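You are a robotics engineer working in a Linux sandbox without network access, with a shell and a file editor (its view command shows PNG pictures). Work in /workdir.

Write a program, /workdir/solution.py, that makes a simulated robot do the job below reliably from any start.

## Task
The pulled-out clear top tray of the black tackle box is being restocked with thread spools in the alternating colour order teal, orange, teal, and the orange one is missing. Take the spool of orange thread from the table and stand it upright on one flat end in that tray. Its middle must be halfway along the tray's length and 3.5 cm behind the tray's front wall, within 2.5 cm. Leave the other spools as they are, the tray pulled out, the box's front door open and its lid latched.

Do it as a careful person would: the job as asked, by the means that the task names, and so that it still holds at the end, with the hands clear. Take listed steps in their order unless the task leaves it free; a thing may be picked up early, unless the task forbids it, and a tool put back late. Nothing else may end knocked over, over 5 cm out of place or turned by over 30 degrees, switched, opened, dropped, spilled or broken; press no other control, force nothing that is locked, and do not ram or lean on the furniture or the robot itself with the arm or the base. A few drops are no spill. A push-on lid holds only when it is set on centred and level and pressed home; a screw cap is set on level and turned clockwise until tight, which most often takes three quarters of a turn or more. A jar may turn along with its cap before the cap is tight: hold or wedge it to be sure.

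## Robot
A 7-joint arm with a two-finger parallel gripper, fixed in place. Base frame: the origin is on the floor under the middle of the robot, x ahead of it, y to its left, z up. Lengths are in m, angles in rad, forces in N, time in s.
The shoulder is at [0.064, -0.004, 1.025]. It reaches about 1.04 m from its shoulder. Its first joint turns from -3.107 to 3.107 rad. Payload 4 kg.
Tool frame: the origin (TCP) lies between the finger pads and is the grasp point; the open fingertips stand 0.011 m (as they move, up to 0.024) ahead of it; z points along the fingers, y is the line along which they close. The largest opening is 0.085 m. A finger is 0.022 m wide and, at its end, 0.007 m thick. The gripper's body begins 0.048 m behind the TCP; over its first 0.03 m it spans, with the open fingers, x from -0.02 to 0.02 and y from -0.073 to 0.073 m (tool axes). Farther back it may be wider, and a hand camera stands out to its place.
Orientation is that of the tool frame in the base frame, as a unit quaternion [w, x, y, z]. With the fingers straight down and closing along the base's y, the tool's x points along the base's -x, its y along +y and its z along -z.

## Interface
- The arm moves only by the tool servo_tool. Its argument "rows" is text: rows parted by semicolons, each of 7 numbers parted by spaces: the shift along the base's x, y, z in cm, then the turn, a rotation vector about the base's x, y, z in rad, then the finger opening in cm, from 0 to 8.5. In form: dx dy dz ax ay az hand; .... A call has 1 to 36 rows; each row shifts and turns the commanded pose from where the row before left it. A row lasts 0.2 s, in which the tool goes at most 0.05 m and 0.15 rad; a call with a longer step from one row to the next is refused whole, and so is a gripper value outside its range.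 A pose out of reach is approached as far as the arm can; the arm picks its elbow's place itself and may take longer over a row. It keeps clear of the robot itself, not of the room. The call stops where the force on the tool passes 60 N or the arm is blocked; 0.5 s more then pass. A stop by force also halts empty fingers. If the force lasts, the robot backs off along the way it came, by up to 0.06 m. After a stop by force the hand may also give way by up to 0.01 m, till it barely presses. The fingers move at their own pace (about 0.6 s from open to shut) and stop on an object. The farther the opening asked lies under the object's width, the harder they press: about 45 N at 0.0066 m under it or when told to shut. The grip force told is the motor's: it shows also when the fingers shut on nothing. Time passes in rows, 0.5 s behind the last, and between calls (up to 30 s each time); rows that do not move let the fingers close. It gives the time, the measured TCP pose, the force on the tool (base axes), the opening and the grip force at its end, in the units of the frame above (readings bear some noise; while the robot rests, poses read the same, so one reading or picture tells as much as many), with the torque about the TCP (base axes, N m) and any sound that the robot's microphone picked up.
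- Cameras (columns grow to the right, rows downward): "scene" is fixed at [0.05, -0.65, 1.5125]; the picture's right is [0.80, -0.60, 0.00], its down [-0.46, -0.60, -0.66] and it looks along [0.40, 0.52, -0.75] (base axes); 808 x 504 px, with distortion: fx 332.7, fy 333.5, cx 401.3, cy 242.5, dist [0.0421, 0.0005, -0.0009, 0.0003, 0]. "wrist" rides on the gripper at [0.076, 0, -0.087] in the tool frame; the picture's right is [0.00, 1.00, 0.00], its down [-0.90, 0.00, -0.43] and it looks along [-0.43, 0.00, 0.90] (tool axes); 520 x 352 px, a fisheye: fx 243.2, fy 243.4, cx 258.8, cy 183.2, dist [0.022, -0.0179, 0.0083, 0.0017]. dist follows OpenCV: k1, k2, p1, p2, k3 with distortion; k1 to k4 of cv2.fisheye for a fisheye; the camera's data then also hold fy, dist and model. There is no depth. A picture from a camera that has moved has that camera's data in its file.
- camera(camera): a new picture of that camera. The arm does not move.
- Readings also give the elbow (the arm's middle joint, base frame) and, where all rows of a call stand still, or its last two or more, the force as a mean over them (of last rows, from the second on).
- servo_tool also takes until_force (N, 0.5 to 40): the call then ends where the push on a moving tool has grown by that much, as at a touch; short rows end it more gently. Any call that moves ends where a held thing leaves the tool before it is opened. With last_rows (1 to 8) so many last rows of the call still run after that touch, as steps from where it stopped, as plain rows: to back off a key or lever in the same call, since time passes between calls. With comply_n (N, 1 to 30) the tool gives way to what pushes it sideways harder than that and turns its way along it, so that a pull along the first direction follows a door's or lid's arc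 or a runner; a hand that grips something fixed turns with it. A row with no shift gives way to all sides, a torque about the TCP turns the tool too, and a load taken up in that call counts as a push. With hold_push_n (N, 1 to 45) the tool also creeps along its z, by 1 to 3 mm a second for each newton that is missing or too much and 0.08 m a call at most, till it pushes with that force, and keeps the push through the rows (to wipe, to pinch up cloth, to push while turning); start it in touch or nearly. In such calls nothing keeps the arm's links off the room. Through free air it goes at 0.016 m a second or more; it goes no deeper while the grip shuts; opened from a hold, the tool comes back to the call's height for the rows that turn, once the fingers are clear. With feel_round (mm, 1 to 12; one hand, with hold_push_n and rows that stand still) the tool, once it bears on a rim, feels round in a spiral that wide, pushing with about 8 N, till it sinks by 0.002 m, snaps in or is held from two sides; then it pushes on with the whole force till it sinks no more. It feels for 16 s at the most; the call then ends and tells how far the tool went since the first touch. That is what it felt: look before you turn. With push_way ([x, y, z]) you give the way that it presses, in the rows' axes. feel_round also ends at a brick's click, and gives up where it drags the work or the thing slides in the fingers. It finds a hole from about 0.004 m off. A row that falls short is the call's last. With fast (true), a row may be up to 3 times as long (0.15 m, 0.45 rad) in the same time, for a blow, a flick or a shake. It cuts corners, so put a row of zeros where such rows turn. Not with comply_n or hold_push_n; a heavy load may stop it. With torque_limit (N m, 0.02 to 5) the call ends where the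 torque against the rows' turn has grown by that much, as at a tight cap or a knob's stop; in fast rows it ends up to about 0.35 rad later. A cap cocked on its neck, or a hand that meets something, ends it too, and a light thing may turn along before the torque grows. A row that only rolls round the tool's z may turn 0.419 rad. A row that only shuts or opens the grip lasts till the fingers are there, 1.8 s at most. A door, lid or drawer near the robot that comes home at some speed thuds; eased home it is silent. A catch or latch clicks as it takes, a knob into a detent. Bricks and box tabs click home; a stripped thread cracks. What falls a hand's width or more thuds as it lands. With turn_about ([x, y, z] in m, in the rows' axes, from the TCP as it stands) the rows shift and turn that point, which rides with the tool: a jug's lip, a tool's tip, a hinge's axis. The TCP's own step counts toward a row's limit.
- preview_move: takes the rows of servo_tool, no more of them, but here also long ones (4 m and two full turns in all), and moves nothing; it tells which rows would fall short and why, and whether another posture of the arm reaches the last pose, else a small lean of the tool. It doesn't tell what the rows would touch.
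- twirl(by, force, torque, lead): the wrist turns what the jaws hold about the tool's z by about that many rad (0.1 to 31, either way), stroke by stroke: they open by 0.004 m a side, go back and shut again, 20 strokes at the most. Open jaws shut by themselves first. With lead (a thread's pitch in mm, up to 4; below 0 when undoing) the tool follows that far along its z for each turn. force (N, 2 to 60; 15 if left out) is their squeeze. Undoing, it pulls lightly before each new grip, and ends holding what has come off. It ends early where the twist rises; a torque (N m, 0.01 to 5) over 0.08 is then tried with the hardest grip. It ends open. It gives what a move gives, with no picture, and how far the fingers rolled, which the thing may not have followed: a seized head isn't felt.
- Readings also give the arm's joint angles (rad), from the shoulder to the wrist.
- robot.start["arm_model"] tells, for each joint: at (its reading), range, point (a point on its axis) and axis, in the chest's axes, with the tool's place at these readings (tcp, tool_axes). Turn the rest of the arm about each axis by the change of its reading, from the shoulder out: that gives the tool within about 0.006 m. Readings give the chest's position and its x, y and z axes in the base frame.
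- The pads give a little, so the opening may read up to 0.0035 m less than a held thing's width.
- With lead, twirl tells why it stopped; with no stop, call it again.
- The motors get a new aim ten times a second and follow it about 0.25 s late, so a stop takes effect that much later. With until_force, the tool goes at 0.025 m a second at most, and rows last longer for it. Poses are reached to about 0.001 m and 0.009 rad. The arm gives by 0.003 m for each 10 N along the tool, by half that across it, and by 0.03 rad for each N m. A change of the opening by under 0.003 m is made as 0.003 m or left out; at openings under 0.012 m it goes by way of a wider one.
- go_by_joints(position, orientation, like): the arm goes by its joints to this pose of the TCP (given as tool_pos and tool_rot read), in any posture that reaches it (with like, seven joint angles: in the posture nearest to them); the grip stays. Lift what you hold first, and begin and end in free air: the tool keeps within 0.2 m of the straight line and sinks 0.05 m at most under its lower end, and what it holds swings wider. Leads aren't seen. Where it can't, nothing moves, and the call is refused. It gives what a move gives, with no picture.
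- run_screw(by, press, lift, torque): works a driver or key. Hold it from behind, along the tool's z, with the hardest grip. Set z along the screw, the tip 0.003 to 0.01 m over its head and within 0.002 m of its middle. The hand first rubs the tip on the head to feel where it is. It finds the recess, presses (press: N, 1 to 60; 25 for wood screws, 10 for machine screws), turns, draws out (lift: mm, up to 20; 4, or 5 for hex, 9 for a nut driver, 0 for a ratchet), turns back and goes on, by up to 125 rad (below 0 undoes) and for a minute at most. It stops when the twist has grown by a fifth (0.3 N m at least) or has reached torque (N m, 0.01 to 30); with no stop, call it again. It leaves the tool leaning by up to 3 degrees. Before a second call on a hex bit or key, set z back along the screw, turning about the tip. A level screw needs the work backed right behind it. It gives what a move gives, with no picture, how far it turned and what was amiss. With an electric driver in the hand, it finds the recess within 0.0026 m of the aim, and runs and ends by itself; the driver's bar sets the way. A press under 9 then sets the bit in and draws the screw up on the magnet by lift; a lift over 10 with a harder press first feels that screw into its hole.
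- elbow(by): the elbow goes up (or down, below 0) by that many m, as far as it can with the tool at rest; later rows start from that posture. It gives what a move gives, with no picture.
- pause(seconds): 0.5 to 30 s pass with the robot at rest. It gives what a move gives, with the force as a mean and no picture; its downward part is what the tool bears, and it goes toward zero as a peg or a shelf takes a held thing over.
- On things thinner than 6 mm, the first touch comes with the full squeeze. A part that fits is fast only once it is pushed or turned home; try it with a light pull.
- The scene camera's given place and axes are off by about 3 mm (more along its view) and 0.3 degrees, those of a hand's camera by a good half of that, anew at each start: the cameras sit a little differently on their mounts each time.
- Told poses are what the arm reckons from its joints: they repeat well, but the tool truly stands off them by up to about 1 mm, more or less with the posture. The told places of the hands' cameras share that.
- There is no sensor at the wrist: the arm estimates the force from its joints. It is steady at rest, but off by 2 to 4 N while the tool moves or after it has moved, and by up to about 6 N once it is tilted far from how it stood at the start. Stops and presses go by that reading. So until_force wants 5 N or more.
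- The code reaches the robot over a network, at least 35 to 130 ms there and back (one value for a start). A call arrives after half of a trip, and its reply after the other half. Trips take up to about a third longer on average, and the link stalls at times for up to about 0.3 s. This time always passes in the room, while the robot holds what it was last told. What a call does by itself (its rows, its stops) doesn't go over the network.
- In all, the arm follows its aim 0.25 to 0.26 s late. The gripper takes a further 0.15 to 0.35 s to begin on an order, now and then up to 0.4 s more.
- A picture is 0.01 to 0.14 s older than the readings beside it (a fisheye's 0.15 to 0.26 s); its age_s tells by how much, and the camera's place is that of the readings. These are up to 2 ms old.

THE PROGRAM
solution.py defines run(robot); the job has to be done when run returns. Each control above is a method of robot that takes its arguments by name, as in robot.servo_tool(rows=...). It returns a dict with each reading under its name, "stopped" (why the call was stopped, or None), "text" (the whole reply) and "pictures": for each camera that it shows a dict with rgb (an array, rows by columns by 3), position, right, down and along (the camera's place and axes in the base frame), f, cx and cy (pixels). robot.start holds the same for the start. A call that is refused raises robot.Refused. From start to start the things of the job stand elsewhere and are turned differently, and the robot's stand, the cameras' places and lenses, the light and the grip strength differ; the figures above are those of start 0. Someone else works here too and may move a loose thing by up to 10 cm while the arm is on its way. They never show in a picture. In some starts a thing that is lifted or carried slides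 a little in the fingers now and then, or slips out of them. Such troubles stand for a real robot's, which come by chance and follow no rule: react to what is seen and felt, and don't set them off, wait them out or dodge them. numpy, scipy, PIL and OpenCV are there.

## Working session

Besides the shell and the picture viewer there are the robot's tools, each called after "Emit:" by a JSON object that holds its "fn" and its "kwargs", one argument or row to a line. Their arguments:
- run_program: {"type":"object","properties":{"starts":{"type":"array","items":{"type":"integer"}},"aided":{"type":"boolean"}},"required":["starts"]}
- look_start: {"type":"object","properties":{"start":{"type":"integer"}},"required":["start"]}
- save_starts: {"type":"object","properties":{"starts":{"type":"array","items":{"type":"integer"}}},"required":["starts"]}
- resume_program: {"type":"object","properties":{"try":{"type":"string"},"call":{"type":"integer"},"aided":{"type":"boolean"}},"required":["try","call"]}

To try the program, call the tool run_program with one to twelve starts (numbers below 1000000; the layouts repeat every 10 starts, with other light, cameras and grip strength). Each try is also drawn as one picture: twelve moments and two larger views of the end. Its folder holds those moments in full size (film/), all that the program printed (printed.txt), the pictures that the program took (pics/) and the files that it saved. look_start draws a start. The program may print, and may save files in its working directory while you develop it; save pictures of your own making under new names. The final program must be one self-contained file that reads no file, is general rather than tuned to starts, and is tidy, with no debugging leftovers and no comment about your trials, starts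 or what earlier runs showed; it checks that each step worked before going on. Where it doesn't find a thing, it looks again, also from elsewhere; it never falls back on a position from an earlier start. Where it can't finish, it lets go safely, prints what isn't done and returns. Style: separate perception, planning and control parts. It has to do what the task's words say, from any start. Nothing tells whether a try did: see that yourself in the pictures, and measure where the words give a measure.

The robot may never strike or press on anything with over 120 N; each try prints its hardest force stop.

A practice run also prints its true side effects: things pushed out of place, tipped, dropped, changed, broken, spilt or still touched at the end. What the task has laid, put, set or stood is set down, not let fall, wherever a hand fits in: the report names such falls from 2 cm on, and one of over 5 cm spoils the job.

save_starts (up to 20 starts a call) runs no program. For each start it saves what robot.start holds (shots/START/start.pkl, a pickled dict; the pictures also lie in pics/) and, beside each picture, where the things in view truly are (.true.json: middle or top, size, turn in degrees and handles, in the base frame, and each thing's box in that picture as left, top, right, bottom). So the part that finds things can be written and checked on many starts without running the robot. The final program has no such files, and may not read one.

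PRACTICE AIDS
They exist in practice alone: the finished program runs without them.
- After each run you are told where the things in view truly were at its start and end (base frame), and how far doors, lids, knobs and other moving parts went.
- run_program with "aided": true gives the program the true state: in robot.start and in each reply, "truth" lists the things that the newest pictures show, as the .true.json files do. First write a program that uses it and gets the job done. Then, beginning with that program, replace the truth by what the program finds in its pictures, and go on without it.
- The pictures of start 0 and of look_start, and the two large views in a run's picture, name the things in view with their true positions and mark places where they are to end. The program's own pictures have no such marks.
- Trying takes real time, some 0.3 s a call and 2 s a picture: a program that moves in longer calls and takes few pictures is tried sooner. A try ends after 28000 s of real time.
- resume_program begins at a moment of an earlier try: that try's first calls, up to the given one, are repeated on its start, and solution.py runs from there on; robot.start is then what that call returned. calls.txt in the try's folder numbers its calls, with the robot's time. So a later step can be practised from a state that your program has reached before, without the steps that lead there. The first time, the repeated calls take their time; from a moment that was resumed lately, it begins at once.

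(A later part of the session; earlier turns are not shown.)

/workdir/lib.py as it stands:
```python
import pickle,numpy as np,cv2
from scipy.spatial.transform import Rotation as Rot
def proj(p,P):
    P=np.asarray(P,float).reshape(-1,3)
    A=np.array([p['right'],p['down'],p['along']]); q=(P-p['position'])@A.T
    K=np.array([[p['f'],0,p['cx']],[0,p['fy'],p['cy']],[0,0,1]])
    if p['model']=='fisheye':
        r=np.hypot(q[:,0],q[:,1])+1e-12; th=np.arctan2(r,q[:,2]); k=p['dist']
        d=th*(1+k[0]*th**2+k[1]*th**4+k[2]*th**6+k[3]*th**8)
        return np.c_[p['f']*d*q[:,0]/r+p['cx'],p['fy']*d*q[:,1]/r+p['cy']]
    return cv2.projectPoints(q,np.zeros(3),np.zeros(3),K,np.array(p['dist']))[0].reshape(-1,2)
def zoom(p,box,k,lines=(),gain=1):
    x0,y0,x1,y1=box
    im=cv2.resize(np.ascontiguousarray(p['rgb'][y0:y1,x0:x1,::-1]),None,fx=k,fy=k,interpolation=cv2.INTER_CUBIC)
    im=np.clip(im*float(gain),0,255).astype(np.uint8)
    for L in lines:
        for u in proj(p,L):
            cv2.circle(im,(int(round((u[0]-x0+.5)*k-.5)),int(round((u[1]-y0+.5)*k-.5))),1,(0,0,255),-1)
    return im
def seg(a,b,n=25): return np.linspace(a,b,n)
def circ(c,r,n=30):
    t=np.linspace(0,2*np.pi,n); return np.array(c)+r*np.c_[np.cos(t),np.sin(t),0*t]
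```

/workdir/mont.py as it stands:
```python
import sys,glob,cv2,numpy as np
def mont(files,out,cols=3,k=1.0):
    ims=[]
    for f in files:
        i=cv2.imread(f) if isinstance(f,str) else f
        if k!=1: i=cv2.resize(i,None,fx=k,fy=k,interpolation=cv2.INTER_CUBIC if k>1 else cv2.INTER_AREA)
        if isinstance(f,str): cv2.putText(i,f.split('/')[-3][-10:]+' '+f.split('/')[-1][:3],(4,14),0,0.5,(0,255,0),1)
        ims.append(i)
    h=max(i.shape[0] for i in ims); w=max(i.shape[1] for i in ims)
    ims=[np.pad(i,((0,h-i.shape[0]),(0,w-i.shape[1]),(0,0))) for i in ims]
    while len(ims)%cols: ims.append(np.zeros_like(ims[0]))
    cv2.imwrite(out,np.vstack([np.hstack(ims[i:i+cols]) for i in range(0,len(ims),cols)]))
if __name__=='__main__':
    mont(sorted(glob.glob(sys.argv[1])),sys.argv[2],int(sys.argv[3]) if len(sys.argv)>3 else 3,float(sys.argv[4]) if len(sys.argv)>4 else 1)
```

```bash
cd /workdir; cat > t.py <<'EOF'
from lib import *
from mont import mont
import glob
def wb(rgb):
    c=cv2.GaussianBlur(rgb.astype(np.float32),(0,0),0.7); px=c[::2,::2].reshape(-1,3); g=np.ones(3,np.float32)
    px=px[(px.max(1)<245)&(px.max(1)>90)]
    for lim in (0.3,0.18,0.12):
        q=px*g; m=(1-q.min(1)/q.max(1))<lim
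        w=np.median(px[m]/px[m].mean(1,keepdims=True),0); g=1/w
    return c*g,g
ims=[]
for d in sorted(glob.glob('runs/004_start*')):
    log=pickle.load(open(d+'/log.pkl','rb')); s=d[9:]
    for l in log:
        if l['tag'] not in ('survey','spool2'): continue
        cam,p=list(l['pictures'].items())[0]
        T=l['truth']; T=T['things'] if isinstance(T,dict) else T
        sp=np.array(T[0]['centre']); tr=np.array([t for t in T if 'compart' in t['name']][0]['top'])
        c,g=wb(p['rgb'])
        dd=p['position']-sp; dd[2]=0; dd/=np.linalg.norm(dd)
        def at(P):
            u=proj(p,P)[0].round().astype(int); return c[np.clip(u[1],0,c.shape[0]-1),np.clip(u[0],0,c.shape[1]-1)]
        o=at(sp+dd*0.014-[0,0,.003]); t=at(tr-[.03,0,0])
        s+=f" | {cam[0]} {o.round().astype(int)} h{(o[1]-o[2])/(o[0]-o[2]):.2f}"+(f" T{t.round().astype(int)}" if l['tag']=='survey' else '')
        if l['tag']=='survey' and cam=='wrist': ims.append(np.clip(c[100:,60:460,::-1],0,255).astype(np.uint8))
        if l['tag']=='spool2': break
    print(s)
mont(ims,'pics/a.png',4)
# hand overlay
def box(lo,hi):
    C=np.array([[x,y,z] for x in (lo[0],hi[0]) for y in (lo[1],hi[1]) for z in (lo[2],hi[2])])
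    return np.vstack([seg(C[i],C[j],12) for i in range(8) for j in range(i) if (C[i]!=C[j]).sum()==1])
B=[box((.066,-.016,-.118),(.104,.016,-.08)),box((-.062,-.016,-.13),(-.04,.016,-.085)),box((.04,-.045,-.17),(.082,.045,-.145))]+[circ((0,0,z),.045) for z in (-.14,-.2)]+[circ((0,0,-.085),.038)]
ims=[]
for s in (8,7,11,15,6,17):
    d=pickle.load(open(f'shots/{s}/start.pkl','rb')); p=d['pictures']['scene']; q=d['tool_rot']; R=Rot.from_quat([*q[1:],q[0]])
    u=proj(p,np.array(d['tool_pos'])+[0,0,.09])[0].astype(int)
    x0=max(0,u[0]-80); y0=max(0,u[1]-70)
    ims.append(zoom(p,(x0,y0,x0+160,y0+140),3.3,[R.apply(b)+d['tool_pos'] for b in B],1.5))
mont(ims,'pics/b.png',3)
EOF
python3 t.py
```

```text
start0 | w [154 114  99] h0.28 T[172 193 208] | s [111  87  70] h0.41 T[145 169 184] | w [216 219 218] h-0.30
start1 | w [126  82  63] h0.29 T[143 162 175] | s [103  59  37] h0.33 T[113 129 140] | w [182 182 182] h2.15
start11 | w [148 102  85] h0.28 T[148 165 176] | s [111  66  44] h0.32 T[132 150 163] | w [95 52 33] h0.32
start19 | w [147 123 112] h0.31 T[154 172 184] | s [151 135 129] h0.29 T[129 150 166] | w [103  58  37] h0.32
start2 | w [171 122 104] h0.27 T[191 215 230] | s [108  66  47] h0.32 T[143 162 174] | w [111  64  41] h0.33
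start3 | w [141 119 110] h0.30 T[129 144 154] | s [99 68 52] h0.33 T[126 141 150] | w [81 44 22] h0.36
start4 | w [124  87  72] h0.28 T[151 172 185] | s [142 124 114] h0.36 T[137 158 171] | w [79 45 26] h0.36
start5 | w [119  82  69] h0.25 T[149 170 183] | s [113  75  60] h0.28 T[140 158 171] | w [124  86  72] h0.27
start6 | w [133 102  91] h0.26 T[147 165 178] | s [109  72  55] h0.32 T[129 147 160] | w [112  60  34] h0.33
start7 | w [127  82  62] h0.31 T[114 129 140] | s [102  68  49] h0.36 T[117 132 143] | w [126  74  51] h0.31
start8 | w [131  90  74] h0.27 T[140 160 173] | s [120 106 101] h0.26 T[119 139 151] | w [199 199 196] h0.87
start9 | w [138 110 100] h0.27 T[164 184 198] | s [116  84  69] h0.32 T[132 151 165] | w [85 48 29] h0.34
```

View /workdir/pics/a.png

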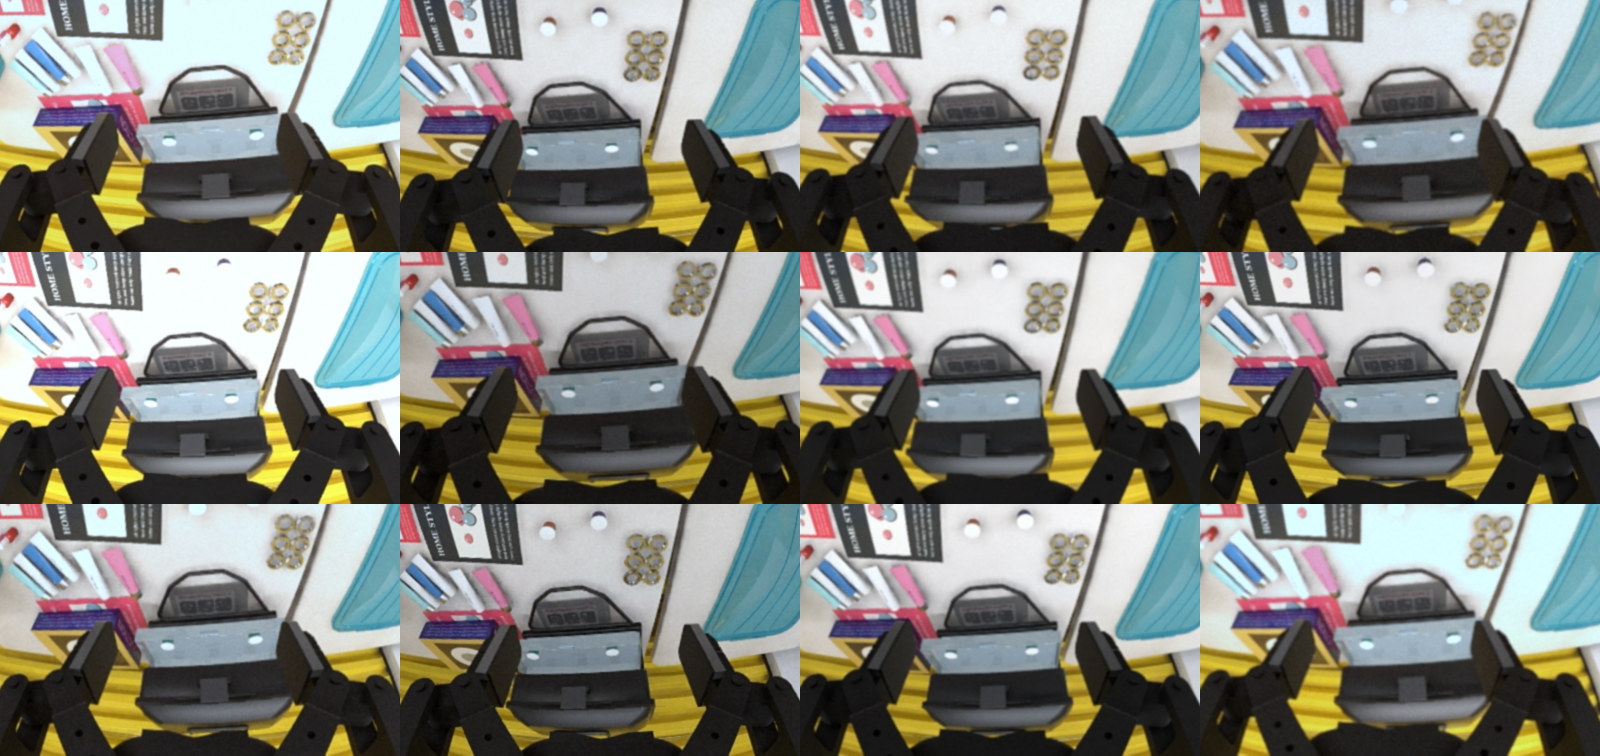

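View /workdir/pics/b.png

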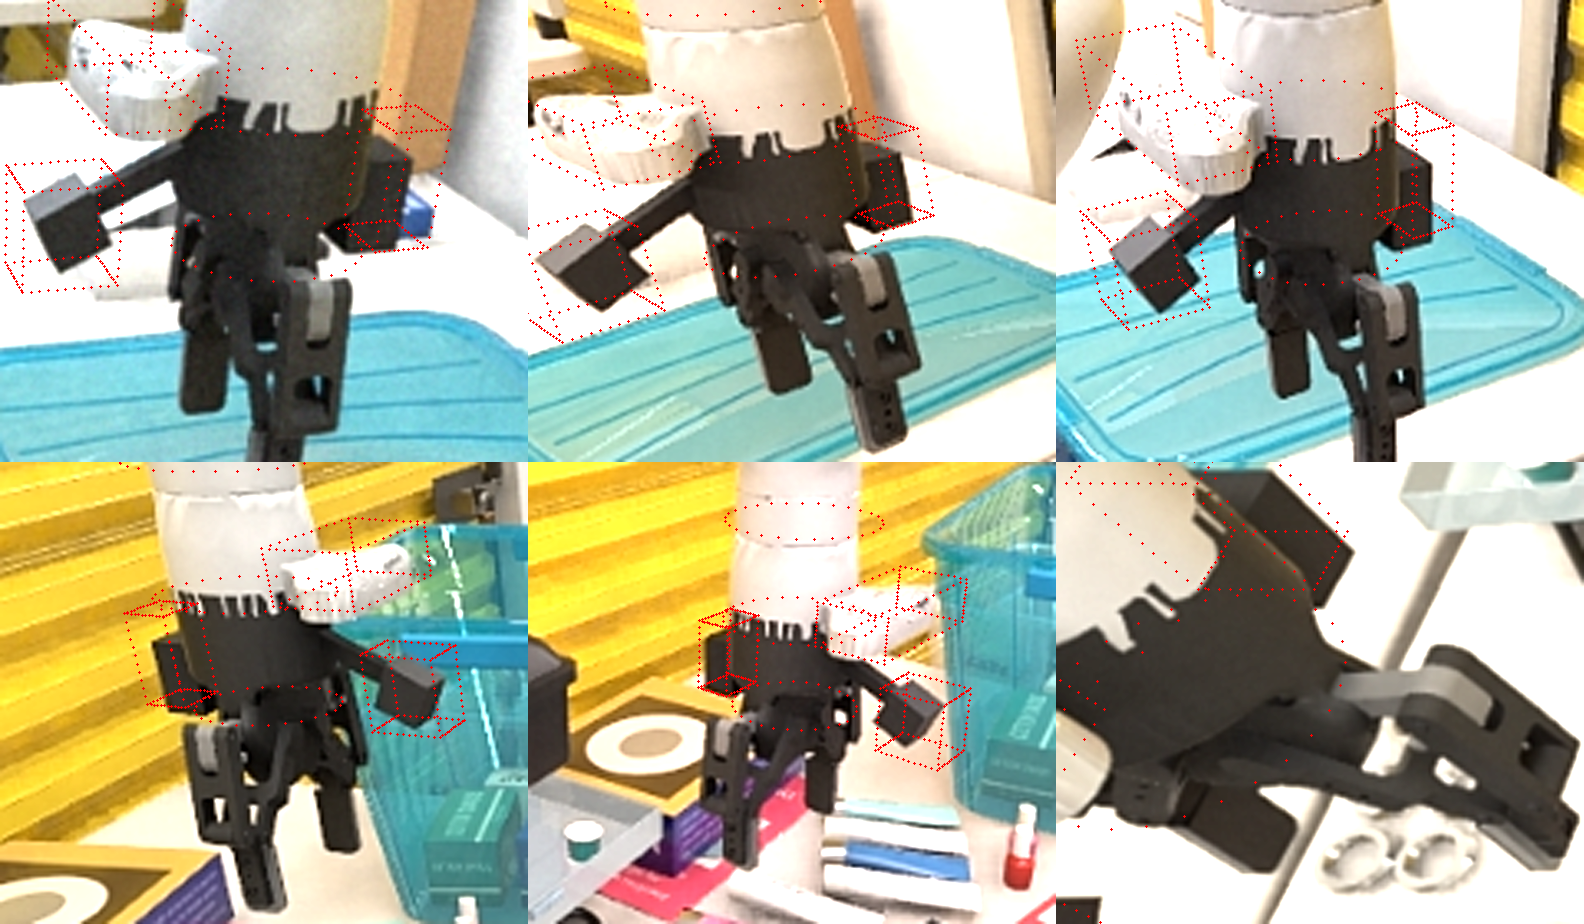

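```bash
cd /workdir; cp solution.py aided1.py; cat > solution.py <<'EOF'
import numpy as np
from scipy.spatial.transform import Rotation as Rot
def hand(heading, lean):
    return Rot.from_euler('z',heading)*Rot.from_euler('y',np.pi-lean)
def run(robot):
    out=open('prev.txt','w')
    side=np.sign(robot.start['joint angles'][6])
    like=np.array([-1.3*side,0.55,-2.0*side,2.1,0.8*side,1.1,2.2*side])
    R=hand(0,np.radians(20)); q=R.as_quat()
    robot.go_by_joints(position=[0.40,0,1.12],orientation=[q[3],*q[:3]],like=list(like))
    shown=0
    for x in (0.42,0.52,0.66):
      for L in (25,40,-45):
        line=''
        for h in range(-120,221,20):
            hh=np.radians(h)*-side
            way=[(np.array([.4,0,1.12]),0,np.radians(20)),(np.array([x,0,.9]),hh,np.radians(L)),(np.array([x,0,.785]),hh,np.radians(L))]
            rows=[]
            for (a,b),n in zip(zip(way,way[1:]),(16,2)):
                for i in range(n):
                    f=lambda t:hand(a[1]+(b[1]-a[1])*t,a[2]+(b[2]-a[2])*t)
                    w=(f((i+1)/n)*f(i/n).inv()).as_rotvec()
                    rows.append(' '.join('%.4f'%v for v in [*((b[0]-a[0])/n*100),*w,6]))
            r=robot.preview_move(rows=';'.join(rows))
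            print(x,L,h,{k:v for k,v in r.items() if k not in('truth','pictures')},file=out)
    out.close()
EOF
```

```text
(no output)
```

Emit:
{"fn": "run_program", "kwargs": {
  "starts": [1],
  "aided": true
}}

```text
start 1: the program ran to its end; ended at 18 s after 163 calls; force stops 0; side effects: none; picture: runs/005_start1/film.png
truly, at the start (base frame, m): thread spool middle [0.55, -0.1, 0.768], turned -90.0 degrees; tackle box top tray compartment top [0.862, -0.065, 0.865], turned -83.0 degrees; catalog middle [0.535, -0.29, 0.757], turned -96.0 degrees; catalog middle [0.485, -0.52, 0.757], turned -98.0 degrees
truly, at the end (base frame, m): thread spool middle [0.55, -0.1, 0.768], turned -90.0 degrees; tackle box top tray compartment top [0.862, -0.065, 0.865], turned -83.0 degrees; thread spool middle [0.53, 0.0, 0.768], turned -90.0 degrees; curtain ring middle [0.59, 0.078, 0.76], turned -90.0 degrees; curtain ring middle [0.59, 0.125, 0.76], turned -90.0 degrees; curtain ring middle [0.64, 0.078, 0.76], turned -90.0 degrees
```

```bash
cd /workdir; f=runs/005_start1/prev.txt; sed -n '1p;7p;12p;18p' $f | cut -c1-900; tail -3 runs/005_start1/calls.txt
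```

```text
0.42 25 -120 {'stopped': None, 'text': 'would fall short: row 11, 12, 13, 14, 15, 16, 17, 18 (row 11: joint 6, 7 at its end (1 is at the shoulder); short by 0.016 m and 0.157 rad; another posture of the arm reaches the last pose)', 'would fall short': 'row 11, 12, 13, 14, 15, 16, 17, 18 (row 11: joint 6, 7 at its end (1 is at the shoulder); short by 0.016 m and 0.157 rad; another posture of the arm reaches the last pose)'}
0.42 25 0 {'stopped': None, 'text': 'would fall short: row 18 (row 18: joint 4, 5 at its end (1 is at the shoulder); short by 0.039 m and 0.0 rad; no clear posture reaches the last pose from here; it does with the tool turned by [-0.244, 0.0, -0.105] rad about the base axes)', 'would fall short': 'row 18 (row 18: joint 4, 5 at its end (1 is at the shoulder); short by 0.039 m and 0.0 rad; no clear posture reaches the last pose from here; it does with the tool turned by [-0.244, 0.0, -0.105] rad about the base axes)'}
0.42 25 100 {'stopped': None, 'text': 'every row is in reach', 'every row is in reach': ''}
0.42 25 220 {'stopped': None, 'text': 'every row is in reach', 'every row is in reach': ''}
161 17.9 s preview_move
162 18.0 s preview_move
163 18.0 s preview_move
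```

```bash
cd /workdir; python3 - <<'EOF'
import re
L=open('runs/005_start1/prev.txt').read().splitlines()
print('        ',' '.join('%5d'%h for h in range(-120,221,20)))
for i in range(0,len(L),18):
    o=[]
    for l in L[i:i+18]:
        m=re.search(r'row (\d+): joint ([\d, ]+) at',l)
        o.append('ok' if 'every row' in l else (m.group(2).replace(', ','')+('*' if 'another posture' in l else '') if m else '?'))
    print('%-8s'%' '.join(L[i].split()[:2]),' '.join('%5s'%x for x in o))
print([l[:330] for l in L if 'every row' not in l and not re.search(r'row (\d+): joint ([\d, ]+) at',l)][:3])
EOF
```

```text
          -120  -100   -80   -60   -40   -20     0    20    40    60    80   100   120   140   160   180   200   220
0.42 25    67*   67*   67*    ok    ok    ok    45    ok    ok    ok    ok    ok    ok    ok    ok    ok    ok    ok
0.42 40    67*   67*   67*   67*   46*     4     4     4    ok    ok    ok    ok    ok    ok    ok    ok    ok    ok
0.42 -45   67*   67*    ok    ok    ok    ok    ok    ok    ok    ok    ok    ok    ok    ok     4     4     4    4*
0.52 25    67*   67*   67*   67*    ok    ok    ok    ok    ok    ok    ok    ok    ok    ok    ok    ok    ok    ok
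0.52 40    67*   67*   67*   67*    ok    ok    ok    ok    ok    ok    ok    ok    ok    ok    ok    ok    ok    ok
0.52 -45   67*   67*   67*   67*   67*   67*    ok    ok    ok    ok    ok    ok    ok    ok    ok    ok    ok    ok
0.66 25    67*   67*    7*    7*    ok    ok    ok    ok    ok    ok    ok    ok    ok    ok    6*    6*    6*    ok
0.66 40    67*   67*    7*    7*    ok    ok    ok    ok    ok    ok    ok    ok    ok     6     6     6     6     6
0.66 -45   67*   67*   67*   67*    67    67    67     6     6    6*    ok    ok    ok    ok    ok    ok    ok    ok
[]
```

```bash
cd /workdir; cat > solution.py <<'EOF'
"""Stand the orange thread spool in the pulled-out top tray of the tackle box.

The tray and the spool are found by fitting their known shapes to colour maps of the pictures.
The hand leans away from the box, so that its body stays clear of the lid's latch. The spool is
looked at again before every step; a spool that was moved or fell is found and taken anew, and
one that lies on its side is first stood up on the table.
"""
from dataclasses import dataclass, replace
from functools import cached_property
from itertools import product

import cv2
import numpy as np
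from scipy.ndimage import map_coordinates
from scipy.optimize import least_squares, minimize
from scipy.spatial.transform import Rotation

UP = np.array([0.0, 0.0, 1.0])
DEG = np.pi / 180

# The spool: two white flanges with the thread between them.
FLANGE_RADIUS = 0.0157
THREAD_RADIUS = 0.0137
SPOOL_HALF_HEIGHT = 0.013
THREAD_HALF_HEIGHT = 0.0113

# The tray's frame starts in the middle of its floor: u into the box, v along the tray, w up.
TRAY_FRONT = -0.077
TRAY_WALL = 0.003
TRAY_HALF_LENGTH = 0.168
TRAY_RIM = 0.030
TRAY_OVER_TABLE = 0.110
GOAL_BEHIND_WALL = 0.035
GOAL_TOLERANCE = 0.015

# The hand.
WIDE_OPEN = 0.085
SHUT = 0.0
PAD_HALF_WIDTH = 0.011
WORK_LEAN = 25 * DEG


class Trouble(Exception):
    """A step did not work; the job looks again and starts over."""


# ======================================================================================
# Geometry
# ======================================================================================

def unit(vector):
    return vector / np.linalg.norm(vector, axis=-1, keepdims=True)


def level(heading):
    """The horizontal unit vector of a heading."""
    return np.array([np.cos(heading), np.sin(heading), 0.0])


def heading_of(vector):
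    return float(np.arctan2(vector[1], vector[0]))


def wrapped(angle):
    return (angle + np.pi) % (2 * np.pi) - np.pi


def ramp(values, zero_at, one_at):
    return np.clip((values - zero_at) / (one_at - zero_at), 0, 1)


@dataclass(frozen=True, eq=False)
class Pose:
    """A pose of the tool whose fingers close along a level line.

    With a positive lean the fingers point from straight down towards the heading.
    """
    position: np.ndarray
    heading: float
    lean: float

    @cached_property
    def axes(self):
        return Rotation.from_euler("ZY", [self.heading, np.pi - self.lean]).as_matrix()

    def shifted(self, shift):
        return replace(self, position=self.position + shift)

    def drawn_back(self, rise):
        """The pose that lies `rise` higher, backwards along the fingers."""
        return self.shifted(-self.axes[:, 2] * rise / np.cos(self.lean))

    def steps_to(self, other, length, angle):
        """Evenly spaced poses up to `other`, at most `length` and `angle` apart."""
        shift = other.position - self.position
        turn, tilt = other.heading - self.heading, other.lean - self.lean
        count = max(1, int(np.ceil(max(np.linalg.norm(shift) / length, np.hypot(turn, tilt) / angle))))
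        return [Pose(self.position + t * shift, self.heading + t * turn, self.lean + t * tilt)
                for t in np.arange(1, count + 1) / count]


@dataclass(frozen=True, eq=False)
class Boxes:
    """A set of oriented boxes."""
    centres: np.ndarray
    halves: np.ndarray
    axes: np.ndarray

    @staticmethod
    def spanning(spans):
        """Boxes from rows of (x0, x1, y0, y1, z0, z1)."""
        spans = np.array(spans, float).reshape(-1, 3, 2)
        halves = np.abs(spans[..., 1] - spans[..., 0]) / 2
        return Boxes(spans.mean(axis=2), halves, np.tile(np.eye(3), (len(spans), 1, 1)))

    def __add__(self, other):
        return Boxes(np.vstack([self.centres, other.centres]), np.vstack([self.halves, other.halves]),
                     np.vstack([self.axes, other.axes]))

    def placed(self, frame):
        return Boxes(frame.position + self.centres @ frame.axes.T, self.halves, frame.axes @ self.axes)

    def gap(self, other):
        """The least gap to another set along the separating axes; negative where they overlap."""
        mine, theirs = np.broadcast_arrays(self.axes.swapaxes(1, 2)[:, None], other.axes.swapaxes(1, 2)[None])
        crossed = np.cross(mine[:, :, :, None], theirs[:, :, None]).reshape(*mine.shape[:2], 9, 3)
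        normals = np.concatenate([mine, theirs, crossed], axis=2)
        lengths = np.linalg.norm(normals, axis=-1)
        offsets = other.centres[None] - self.centres[:, None]
        gaps = (np.abs(normals @ offsets[..., None])
                - np.abs(normals @ mine.swapaxes(2, 3)) @ self.halves[:, None, :, None]
                - np.abs(normals @ theirs.swapaxes(2, 3)) @ other.halves[None, :, :, None])[..., 0]
        return np.where(lengths > 1e-4, gaps / np.maximum(lengths, 1e-4), -np.inf).max(axis=2).min()

    def hide(self, eye, points):
        """For each point, whether a box lies between it and the eye."""
        hidden = np.zeros(len(points), bool)
        for centre, half, axes in zip(self.centres, self.halves, self.axes):
            start, way = (eye - centre) @ axes, (points - eye) @ axes + 1e-12
            first, second = (-half - start) / way, (half - start) / way
            enters, leaves = np.minimum(first, second).max(axis=1), np.maximum(first, second).min(axis=1)
            hidden |= (enters < leaves) & (enters > 0) & (enters < 1)
        return hidden


def fingertip_reach(opening):
    """How far the fingertips stand ahead of the TCP; the fingers swing on an arc."""
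    return np.sqrt(0.057 ** 2 - (opening / 2 - 0.005) ** 2) - 0.0325


def gripper_boxes(opening):
    """The fingers and the palm in the tool frame."""
    tip, inner = fingertip_reach(opening), opening / 2
    spans = [(-0.04, 0.04, -0.04, 0.04, -0.14, -0.08), (-0.02, 0.02, -0.04, 0.04, -0.08, -0.05)]
    for side in (-1, 1):
        spans += [(-PAD_HALF_WIDTH, PAD_HALF_WIDTH, side * inner, side * (inner + 0.008), tip - 0.038, tip),
                  (-0.014, 0.014, side * inner, side * (inner + 0.02), tip - 0.05, tip - 0.033),
                  (-0.02, 0.02, side * (inner - 0.006), side * (inner + 0.03), tip - 0.062, tip - 0.045),
                  (-0.02, 0.02, side * inner / 2, side * 0.073, -0.1, tip - 0.062)]
    return Boxes.spanning(spans)


def hand_boxes(opening):
    """The gripper with its camera, the block opposite the camera, and the wrist."""
    return gripper_boxes(opening) + Boxes.spanning([(0.04, 0.095, -0.015, 0.015, -0.115, -0.082),
                                                    (-0.059, -0.038, -0.018, 0.018, -0.12, -0.078),
                                                    (0.04, 0.085, -0.047, 0.047, -0.175, -0.14),
                                                    (-0.045, 0.045, -0.045, 0.045, -0.35, -0.14)])


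@dataclass(frozen=True, eq=False)
class Spool:
    """A spool's middle and axis, and how well they match the pictures (0 to 1)."""
    centre: np.ndarray
    axis: np.ndarray
    match: float = 0.0

    @property
    def tilt(self):
        return float(np.arccos(min(1.0, abs(self.axis[2]))))

    @property
    def bottom(self):
        return self.centre[2] - SPOOL_HALF_HEIGHT * np.cos(self.tilt) - FLANGE_RADIUS * np.sin(self.tilt)

    @property
    def boxes(self):
        axes = Rotation.align_vectors([self.axis], [UP])[0].as_matrix()
        return Boxes(self.centre[None], np.array([[FLANGE_RADIUS, FLANGE_RADIUS, SPOOL_HALF_HEIGHT]]), axes[None])

    def placed(self, frame):
        return Spool(frame.position + frame.axes @ self.centre, frame.axes @ self.axis, self.match)

    def seen_from(self, frame):
        return Spool((self.centre - frame.position) @ frame.axes, self.axis @ frame.axes, self.match)


@dataclass(frozen=True, eq=False)
class Tray:
    """The top tray's frame, and how well it matches the pictures (0 to 1)."""
    position: np.ndarray
    heading: float
    match: float = 0.0

    @cached_property
    def axes(self):
        return Rotation.from_euler("Z", self.heading).as_matrix()

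    def point(self, u, v, w):
        return self.position + self.axes @ np.array([u, v, w])

    def local(self, point):
        return (point - self.position) @ self.axes

    def is_under(self, point):
        u, v, w = self.local(point)
        return TRAY_FRONT < u < -TRAY_FRONT and abs(v) < TRAY_HALF_LENGTH and w > 0

    @property
    def goal(self):
        """Where the middle of the spool's foot belongs."""
        return self.point(TRAY_FRONT + TRAY_WALL + GOAL_BEHIND_WALL, 0, 0)

    @property
    def table_height(self):
        return self.position[2] - TRAY_OVER_TABLE

    @cached_property
    def walls(self):
        """The tray's walls and handle, and the tackle box with its lid and latch."""
        half, front = TRAY_HALF_LENGTH, TRAY_FRONT
        return Boxes.spanning([(front, front + TRAY_WALL, -half, half, -TRAY_WALL, TRAY_RIM),
                               (front, -front, -half, -half + TRAY_WALL, -TRAY_WALL, TRAY_RIM),
                               (front, -front, half - TRAY_WALL, half, -TRAY_WALL, TRAY_RIM),
                               (front - 0.01, front, -0.025, 0.025, 0.012, 0.026),
                               (0.027, 0.23, -0.195, 0.195, -TRAY_OVER_TABLE, 0.2),
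                               (0.013, 0.23, -0.205, 0.205, 0.115, 0.145),
                               (0.002, 0.03, -0.03, 0.03, 0.085, 0.148)]).placed(self)

    @cached_property
    def solids(self):
        """The walls together with the tray's floor."""
        floor = (TRAY_FRONT, -TRAY_FRONT, -TRAY_HALF_LENGTH, TRAY_HALF_LENGTH, -TRAY_WALL, 0)
        return self.walls + Boxes.spanning([floor]).placed(self)


# ======================================================================================
# Perception
# ======================================================================================

class View:
    """A picture with its camera, the boxes that block its sight, and its colour maps."""

    def __init__(self, picture, blockers):
        self.blockers = blockers
        self.position = np.array(picture["position"], float)
        self.axes = np.array([picture["right"], picture["down"], picture["along"]], float).T
        self.focal = np.array([picture["f"], picture["fy"]], float)
        self.middle = np.array([picture["cx"], picture["cy"]], float)
        self.dist = np.array(picture["dist"], float)
        self.fisheye = picture["model"] == "fisheye"
        self.raw = cv2.GaussianBlur(np.asarray(picture["rgb"], np.float32), (0, 0), 0.6)
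        self.size = np.array(self.raw.shape[1::-1])

    def project(self, points):
        local = (points - self.position) @ self.axes
        off_axis = np.hypot(local[..., 0], local[..., 1]) + 1e-12
        angle = np.arctan2(off_axis, local[..., 2])
        if self.fisheye:
            angle = np.minimum(angle, 1.5)
            radius = angle * np.polyval([*self.dist[::-1], 1], angle ** 2)
        else:
            radius = np.tan(np.minimum(angle, 1.2))
            radius = radius * np.polyval([*self.dist[[4, 1, 0]], 1], radius ** 2)
        return self.middle + self.focal * local[..., :2] * (radius / off_axis)[..., None]

    def rays(self, pixels):
        plane = ((np.asarray(pixels, float) - self.middle) / self.focal).reshape(-1, 1, 2)
        undistort = cv2.fisheye.undistortPoints if self.fisheye else cv2.undistortPoints
        plane = undistort(plane, np.eye(3), self.dist).reshape(-1, 2)
        return unit(np.column_stack([plane, np.ones(len(plane))]) @ self.axes.T)

    def at_height(self, pixel, height):
        """The point of that height which shows at a pixel, or None."""
        ray = self.rays([pixel])[0]
        distance = (height - self.position[2]) / min(ray[2], -1e-6)
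        return self.position + distance * ray if 0 < distance < 2 else None

    def shows(self, points):
        pixels = self.project(points)
        inside = np.all((pixels > 1) & (pixels < self.size - 2), axis=1)
        inside &= unit(points - self.position) @ self.axes[:, 2] > np.cos(1.0)
        return inside & ~self.blockers.hide(self.position, points)

    def sample(self, image, points):
        pixels = self.project(points)
        return map_coordinates(image, [pixels[..., 1], pixels[..., 0]], order=1)

    @cached_property
    def colour(self):
        """The picture, balanced so that its commonest pale colour is neutral."""
        pixels = self.raw[::2, ::2].reshape(-1, 3)
        pixels = pixels[(pixels.max(axis=1) > 60) & (pixels.max(axis=1) < 245)]
        cast = np.ones(3, np.float32)
        for palest in (0.3, 0.2, 0.12):
            balanced = pixels / cast
            pale = pixels[balanced.min(axis=1) > (1 - palest) * balanced.max(axis=1)]
            pale = pale[pale[:, 0] > 0.95 * pale[:, 2]]
            if len(pale) > 200:
                cast = np.median(pale / pale.mean(axis=1, keepdims=True), axis=0)
        return self.raw / cast + 1e-3

    @cached_property
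    def orange(self):
        """How much of each pixel is orange thread."""
        red, green, blue = cv2.split(self.colour)
        chroma = np.maximum(red - blue, 1e-3)
        hue = (green - blue) / chroma
        chroma = chroma * ramp(hue, 0.04, 0.14) * ramp(hue, 0.58, 0.48)
        near = np.ones((7, 7), np.uint8)
        peak = cv2.dilate(chroma, near)
        vivid = ramp(cv2.dilate(chroma / np.maximum(red, 40), near), 0.2, 0.32) * ramp(peak, 14, 24)
        return vivid * ramp(chroma / np.maximum(peak, 1), 0.2, 0.7)

    @cached_property
    def frosted(self):
        """How much each pixel looks like the tray's bluish clear plastic."""
        red, green, blue = cv2.split(cv2.GaussianBlur(self.colour, (0, 0), 0.6))
        tint = (blue - red) / blue
        unclipped = ramp(self.raw.max(axis=2), 253, 248)
        return ramp(tint, 0.04, 0.11) * ramp(tint, 0.38, 0.3) * ramp(green, 60, 85) * unclipped \
            * ramp((green - red) / blue, -0.02, 0.02)


def blobs(image, least_area):
    """The area and the middle pixel of each patch of a colour map, the largest first."""
    count, _, stats, middles = cv2.connectedComponentsWithStats((image > 0.5).astype(np.uint8))
    found = [(stats[i, cv2.CC_STAT_AREA], middles[i]) for i in range(1, count)]
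    return sorted((blob for blob in found if blob[0] >= least_area), key=lambda blob: -blob[0])


def tray_outline():
    """Points on the outline of the tray as seen from its front, and their outward directions."""
    half = TRAY_HALF_LENGTH
    rows = [(TRAY_FRONT, v, -TRAY_WALL, -0.7, 0, -0.7) for v in np.linspace(-0.95 * half, 0.95 * half, 24)]
    for side in (-1, 1):
        rows += [(TRAY_FRONT, side * half, w, 0, side * 1.3, 0) for w in np.linspace(0.003, TRAY_RIM - 0.005, 5)]
        rows += [(u, side * half, TRAY_RIM, 0, side * 0.8, 0.6) for u in np.linspace(TRAY_FRONT + 0.006, 0, 8)]
    return np.hsplit(np.array(rows), 2)


TRAY_OUTLINE, TRAY_OUTWARD = tray_outline()


def tray_points(poses, local):
    """The tray's own points for rows of (x, y, z, heading)."""
    return poses[:, None, :3] + local @ Rotation.from_euler("Z", poses[:, 3:]).as_matrix().swapaxes(1, 2)


def outline_contrast(view, poses, margin):
    """For each pose and outline point, by how much the inside is more tray-like than the outside."""
    inside, outside = (view.sample(view.frosted, tray_points(poses, TRAY_OUTLINE + sign * margin * TRAY_OUTWARD))
                       for sign in (-1, 1))
    return inside - outside


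def tray_match(views, tray, margins=(0.006,)):
    """A function of (x, y, z, heading) near `tray` that tells how well its outline matches."""
    outline = tray.position + TRAY_OUTLINE @ tray.axes.T
    shown = [view.shows(outline + 0.006 * TRAY_OUTWARD @ tray.axes.T) & view.shows(outline) for view in views]
    count = len(margins) * max(np.sum(shown), 0.6 * np.size(shown))
    return lambda pose: sum(outline_contrast(view, pose[None], margin)[0, mask].sum()
                            for view, mask in zip(views, shown) for margin in margins) / count


def refine_tray(views, tray):
    pose = np.array([*tray.position, tray.heading])
    for margin in (0.016, 0.008, 0.004):
        match = tray_match(views, Tray(pose[:3], pose[3]), (margin, margin / 2, margin / 4))
        simplex = pose + np.vstack([np.zeros(4), np.diag([margin, margin, margin, 5 * margin])])
        pose = minimize(lambda p: -match(p), pose, method="Nelder-Mead",
                        options={"initial_simplex": simplex, "xatol": 2e-4, "fatol": 1e-3}).x
    tray = Tray(pose[:3], pose[3])
    return replace(tray, match=tray_match(views, tray)(pose))


def find_tray(view):
    """The best match of the tray anywhere in a view, or None."""
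    found = []
    for _, pixel in blobs(cv2.erode(view.frosted, np.ones((5, 5), np.uint8)), 200)[:3]:
        middles = [view.at_height(pixel, height) for height in np.arange(0.5, view.position[2] - 0.08, 0.015)]
        poses = np.array([[*(middle + du * level(heading) + dv * level(heading + np.pi / 2)), heading]
                          for middle in middles if middle is not None
                          for heading in heading_of(middle - view.position) + np.arange(-45, 46, 7.5) * DEG
                          for du, dv in product((-0.02, 0, 0.02, 0.04), np.arange(-0.08, 0.081, 0.02))])
        if len(poses):
            best = poses[np.argmax(outline_contrast(view, poses, 0.014).sum(axis=1))]
            found.append(refine_tray([view], Tray(best[:3], best[3])))
    return max(found, key=lambda tray: tray.match, default=None)


class Patch:
    """The unhidden pixels of a view around a point, to compare a spool with."""

    def __init__(self, view, point, solids):
        self.eye = view.position
        distance = np.linalg.norm(point - self.eye)
        radius = 0.034 * view.focal[0] / distance / (1 if view.fisheye else unit(point - self.eye) @ view.axes[:, 2])
        stride = max(1, int(radius / 22))
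        offsets = np.array(list(product(np.arange(-radius, radius, stride), repeat=2)))
        pixels = np.round(view.project(point) + offsets[np.hypot(*offsets.T) < radius]).astype(int)
        pixels = pixels[np.all((pixels >= 0) & (pixels < view.size), axis=1)]
        rays = view.rays(pixels) if len(pixels) else np.zeros((0, 3))
        fronts = self.eye + rays * (distance - FLANGE_RADIUS)
        shown = view.shows(fronts) & ~solids.hide(self.eye, fronts)
        self.rays, self.seen = rays[shown], view.orange[pixels[shown, 1], pixels[shown, 0]]
        self.pixel_size = distance / view.focal[0]

    def thread_depth(self, centre, axis):
        """How far each ray lies inside the visible band of thread, in m; negative outside."""
        offset = self.eye - centre
        along = self.rays @ axis
        slant = np.sqrt(np.maximum(1 - along ** 2, 1e-4))
        nearest = -(self.rays @ offset - along * (offset @ axis)) / slant ** 2
        miss = np.abs(self.rays @ np.cross(axis, offset)) / slant
        depth = THREAD_RADIUS - miss
        for radius in (FLANGE_RADIUS, THREAD_RADIUS):
            entry = nearest - np.sqrt(np.maximum(radius ** 2 - miss ** 2, 0)) / slant
            depth = np.minimum(depth, (THREAD_HALF_HEIGHT - np.abs(offset @ axis + entry * along)) * slant)
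        return depth

    def misfit(self, centre, axis, blur):
        return 0.5 + 0.5 * np.tanh(self.thread_depth(centre, axis) / (blur + self.pixel_size)) - self.seen

    def match(self, spool):
        """The overlap of the expected and the seen thread, as a share of their union."""
        depth = self.thread_depth(spool.centre, spool.axis)
        expected = ramp(depth, -self.pixel_size, self.pixel_size)
        seen = self.seen * (depth > -0.012)
        return np.minimum(expected, seen).sum() / max(np.maximum(expected, seen).sum(), 1)


def fit_spool(views, guess, solids, axes=None, slack=(0.05, 0.05, 0.01)):
    """The spool near `guess` that fits all views best; `slack` is how uncertain the guess is."""
    patches = [Patch(view, guess, solids) for view in views]
    weights = [1 / np.sqrt(max(patch.seen.sum(), 5)) for patch in patches]
    if axes is None:
        axes = [UP] + [level(heading) for heading in np.arange(0, 180, 45) * DEG]

    def misfit(state, blur):
        parts = [weight * patch.misfit(state[:3], unit(state[3:]), blur) for patch, weight in zip(patches, weights)]
        return np.concatenate([*parts, 0.03 * (state[:3] - guess) / slack, 0.03 * (state[3:] - first_axis)])

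    fits = []
    for first_axis in axes:
        state = np.array([*guess, *first_axis])
        for blur in (0.002, 0.0):
            fit = least_squares(misfit, state, args=(blur,), x_scale=[0.01] * 3 + [0.5] * 3, ftol=1e-3, max_nfev=20)
            state = fit.x
        fits.append((fit.cost, Spool(state[:3], unit(state[3:]))))
    spool = min(fits, key=lambda fit: fit[0])[1]
    return replace(spool, match=min(patch.match(spool) for patch in patches))


def spool_sightings(view, tray):
    """Spools that would explain the orange patches of one view, on the table or in the tray."""
    found = []
    for (area, pixel), floor in product(blobs(view.orange, 8), (tray.table_height, tray.position[2])):
        point = view.at_height(pixel, floor + SPOOL_HALF_HEIGHT)
        if point is None or not 0.3 < np.hypot(*point[:2]) < 1.0:
            continue
        away = level(heading_of(point - view.position))
        size = area * (np.linalg.norm(point - view.position) / view.focal[0]) ** 2
        rests = tray.is_under(point) or floor == tray.table_height
        if rests and 0.4e-4 < size < 16e-4 and not tray.solids.hide(view.position, (point + 0.01 * UP)[None])[0]:
            found.append(fit_spool([view], point + 0.008 * away, tray.solids, slack=(0.05, 0.05, 0.001)))
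    return found
EOF
cat > ev.py <<'EOF'
import glob,pickle,time,sys,numpy as np,cv2
import solution as S
from solution import *
def things(l):
    T=l['truth']; return T['things'] if isinstance(T,dict) else T
def pose_of(l):
    q=l['tool_rot']; R=Rotation.from_quat([*q[1:],q[0]]).as_matrix()
    return Pose(np.array(l['tool_pos']),heading_of(np.cross(R[:,1],UP)),np.arctan2(-R[2,0],-R[2,2]))
def view(l):
    cam,p=list(l['pictures'].items())[0]
    return View(p,(gripper_boxes if cam=='wrist' else hand_boxes)(l['opening']).placed(pose_of(l)))
def true_tray(l):
    t=[t for t in things(l) if 'compart' in t['name']][0]; return Tray(np.array(t['top']),np.radians(t['yaw']+90))
def logs(pat='runs/004_start*'):
    for d in sorted(glob.glob(pat)): yield d.split('_')[-1],pickle.load(open(d+'/log.pkl','rb'))
EOF
cat > t.py <<'EOF'
from ev import *
for n,log in logs():
    tt=true_tray(log[0]); V={}
    for l in log:
        if 'wrist' in l['pictures']: V.setdefault(l['tag'],view(l))
    e=lambda t:'%s %.1f m%.2f'%(np.round(tt.local(t.position)*1000).astype(int),(t.heading-tt.heading)/DEG,t.match)
    t0=time.time(); a=find_tray(V['survey']); t1=time.time()
    b=refine_tray([V['survey'],V['tray1']],a); c=refine_tray([V['survey'],V['tray1'],V['tray2']],b); d=find_tray(V['tray1'])
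    hv=tray_match([V['hover']],c)(np.array([*c.position,c.heading])) if 'hover' in V else 0
    print(n,e(a),'|',e(b),'|',e(c),'|',e(d),'| %.2f %.1fs'%(hv,t1-t0))
EOF
python3 t.py
```

```text
start0 [ 56   0 -47] -0.1 m0.75 | [ 17 -13 -19] 0.4 m0.81 | [ 2 -3 -6] -0.0 m0.79 | [ 17 -14 -20] 0.6 m0.87 | -0.11 1.4s
start1 [ 56   3 -45] 0.1 m0.92 | [ 2 -1 -7] 0.5 m0.85 | [ 1 -1 -5] 0.5 m0.84 | [ 16 -12 -19] 0.6 m0.85 | 0.40 1.4s
start11 [127   7 -96] 0.4 m0.77 | [ 18  -1 -21] 0.3 m0.69 | [-1 -4 -3] 0.3 m0.86 | [ 14 -14 -17] 0.6 m0.88 | 0.55 0.5s
start19 [12 -2 -9] 0.6 m0.73 | [ 7 -4 -4] 0.5 m0.77 | [ 4 -4 -1] 0.0 m0.76 | [ 20 -14 -15] 1.0 m0.85 | 0.12 1.5s
start2 [-317 -280 -300] -12.7 m0.88 | [-317 -280 -301] -12.7 m0.73 | [-317 -280 -301] -12.7 m0.49 | [ 3 -4 -4] 0.3 m0.84 | 0.00 1.5s
start3 [ 37   8 -32] 0.2 m0.77 | [ 13   7 -16] 0.0 m0.63 | [-3 -4 -2] 0.2 m0.79 | [ 12 -16 -17] 0.8 m0.84 | 0.33 1.5s
start4 [ 61   6 -50] -0.0 m0.86 | [ 47   5 -40] 0.3 m0.72 | [ 4  0 -1] -0.2 m0.70 | [ 21 -11 -15] 0.9 m0.88 | 0.59 0.9s
start5 [-2 -5 -7] -0.4 m0.85 | [ 3 -4 -8] 0.6 m0.86 | [-1 -2 -5] 0.2 m0.86 | [ 13 -12 -18] 0.4 m0.88 | 0.52 0.9s
start6 [ 4 -2 -8] 0.3 m0.82 | [ 3 -4 -6] 0.3 m0.79 | [ 0 -4 -3] -0.0 m0.77 | [ 16 -15 -18] 0.3 m0.80 | 0.17 1.0s
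start7 [ 72   7 -53] 1.0 m0.87 | [ 4  0 -3] 1.2 m0.87 | [ 3  0 -1] 0.8 m0.84 | [ 21 -12 -17] 1.5 m0.84 | 0.55 1.5s
start8 [  3  -3 -11] -0.3 m0.89 | [ 3 -4 -4] 0.7 m0.85 | [ 1 -4 -3] 0.3 m0.83 | [ 2 -4 -3] 0.1 m0.85 | 0.60 1.4s
start9 [ 35 -22 -33] 0.0 m0.79 | [ 30 -22 -30] 0.4 m0.73 | [ 15 -21 -17] 0.2 m0.66 | [ 21 -15 -21] 0.3 m0.83 | 0.00 1.1s
```

```bash
cd /workdir; cat >> ev.py <<'EOF'
from mont import mont
def show(v,m=None,pts=None,mask=False):
    im=np.clip(v.colour[...,::-1],0,255).astype(np.uint8).copy() if m is None else cv2.cvtColor((m*255).astype(np.uint8),cv2.COLOR_GRAY2BGR)
    if mask:
        px=np.array(list(product(range(2,v.size[0],6),range(2,v.size[1],6))))
        hid=~v.shows(v.position+0.3*v.rays(px))
        for p in px[hid]: im[p[1],p[0]]=(0,255,0)
    if pts is not None:
        for u in v.project(pts): cv2.circle(im,tuple(np.round(u).astype(int).tolist()),1,(0,0,255),-1)
    return im
EOF
cat > t.py <<'EOF'
from ev import *
ims=[]
for n,log in logs():
    if n not in('start2','start9','start0'): continue
    tt=true_tray(log[0]); V={}
    for l in log:
        if 'wrist' in l['pictures']: V.setdefault(l['tag'],view(l))
    for k in ('survey','tray1','hover' if 'hover' in V else 'tray2'):
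        v=V[k]; ims.append(np.vstack([show(v,mask=True)[90:330],show(v,v.frosted,tt.position+TRAY_OUTLINE@tt.axes.T)[90:330]]))
mont(ims,'pics/a.png',3)
EOF
python3 t.py
```

```text
(no output)
```

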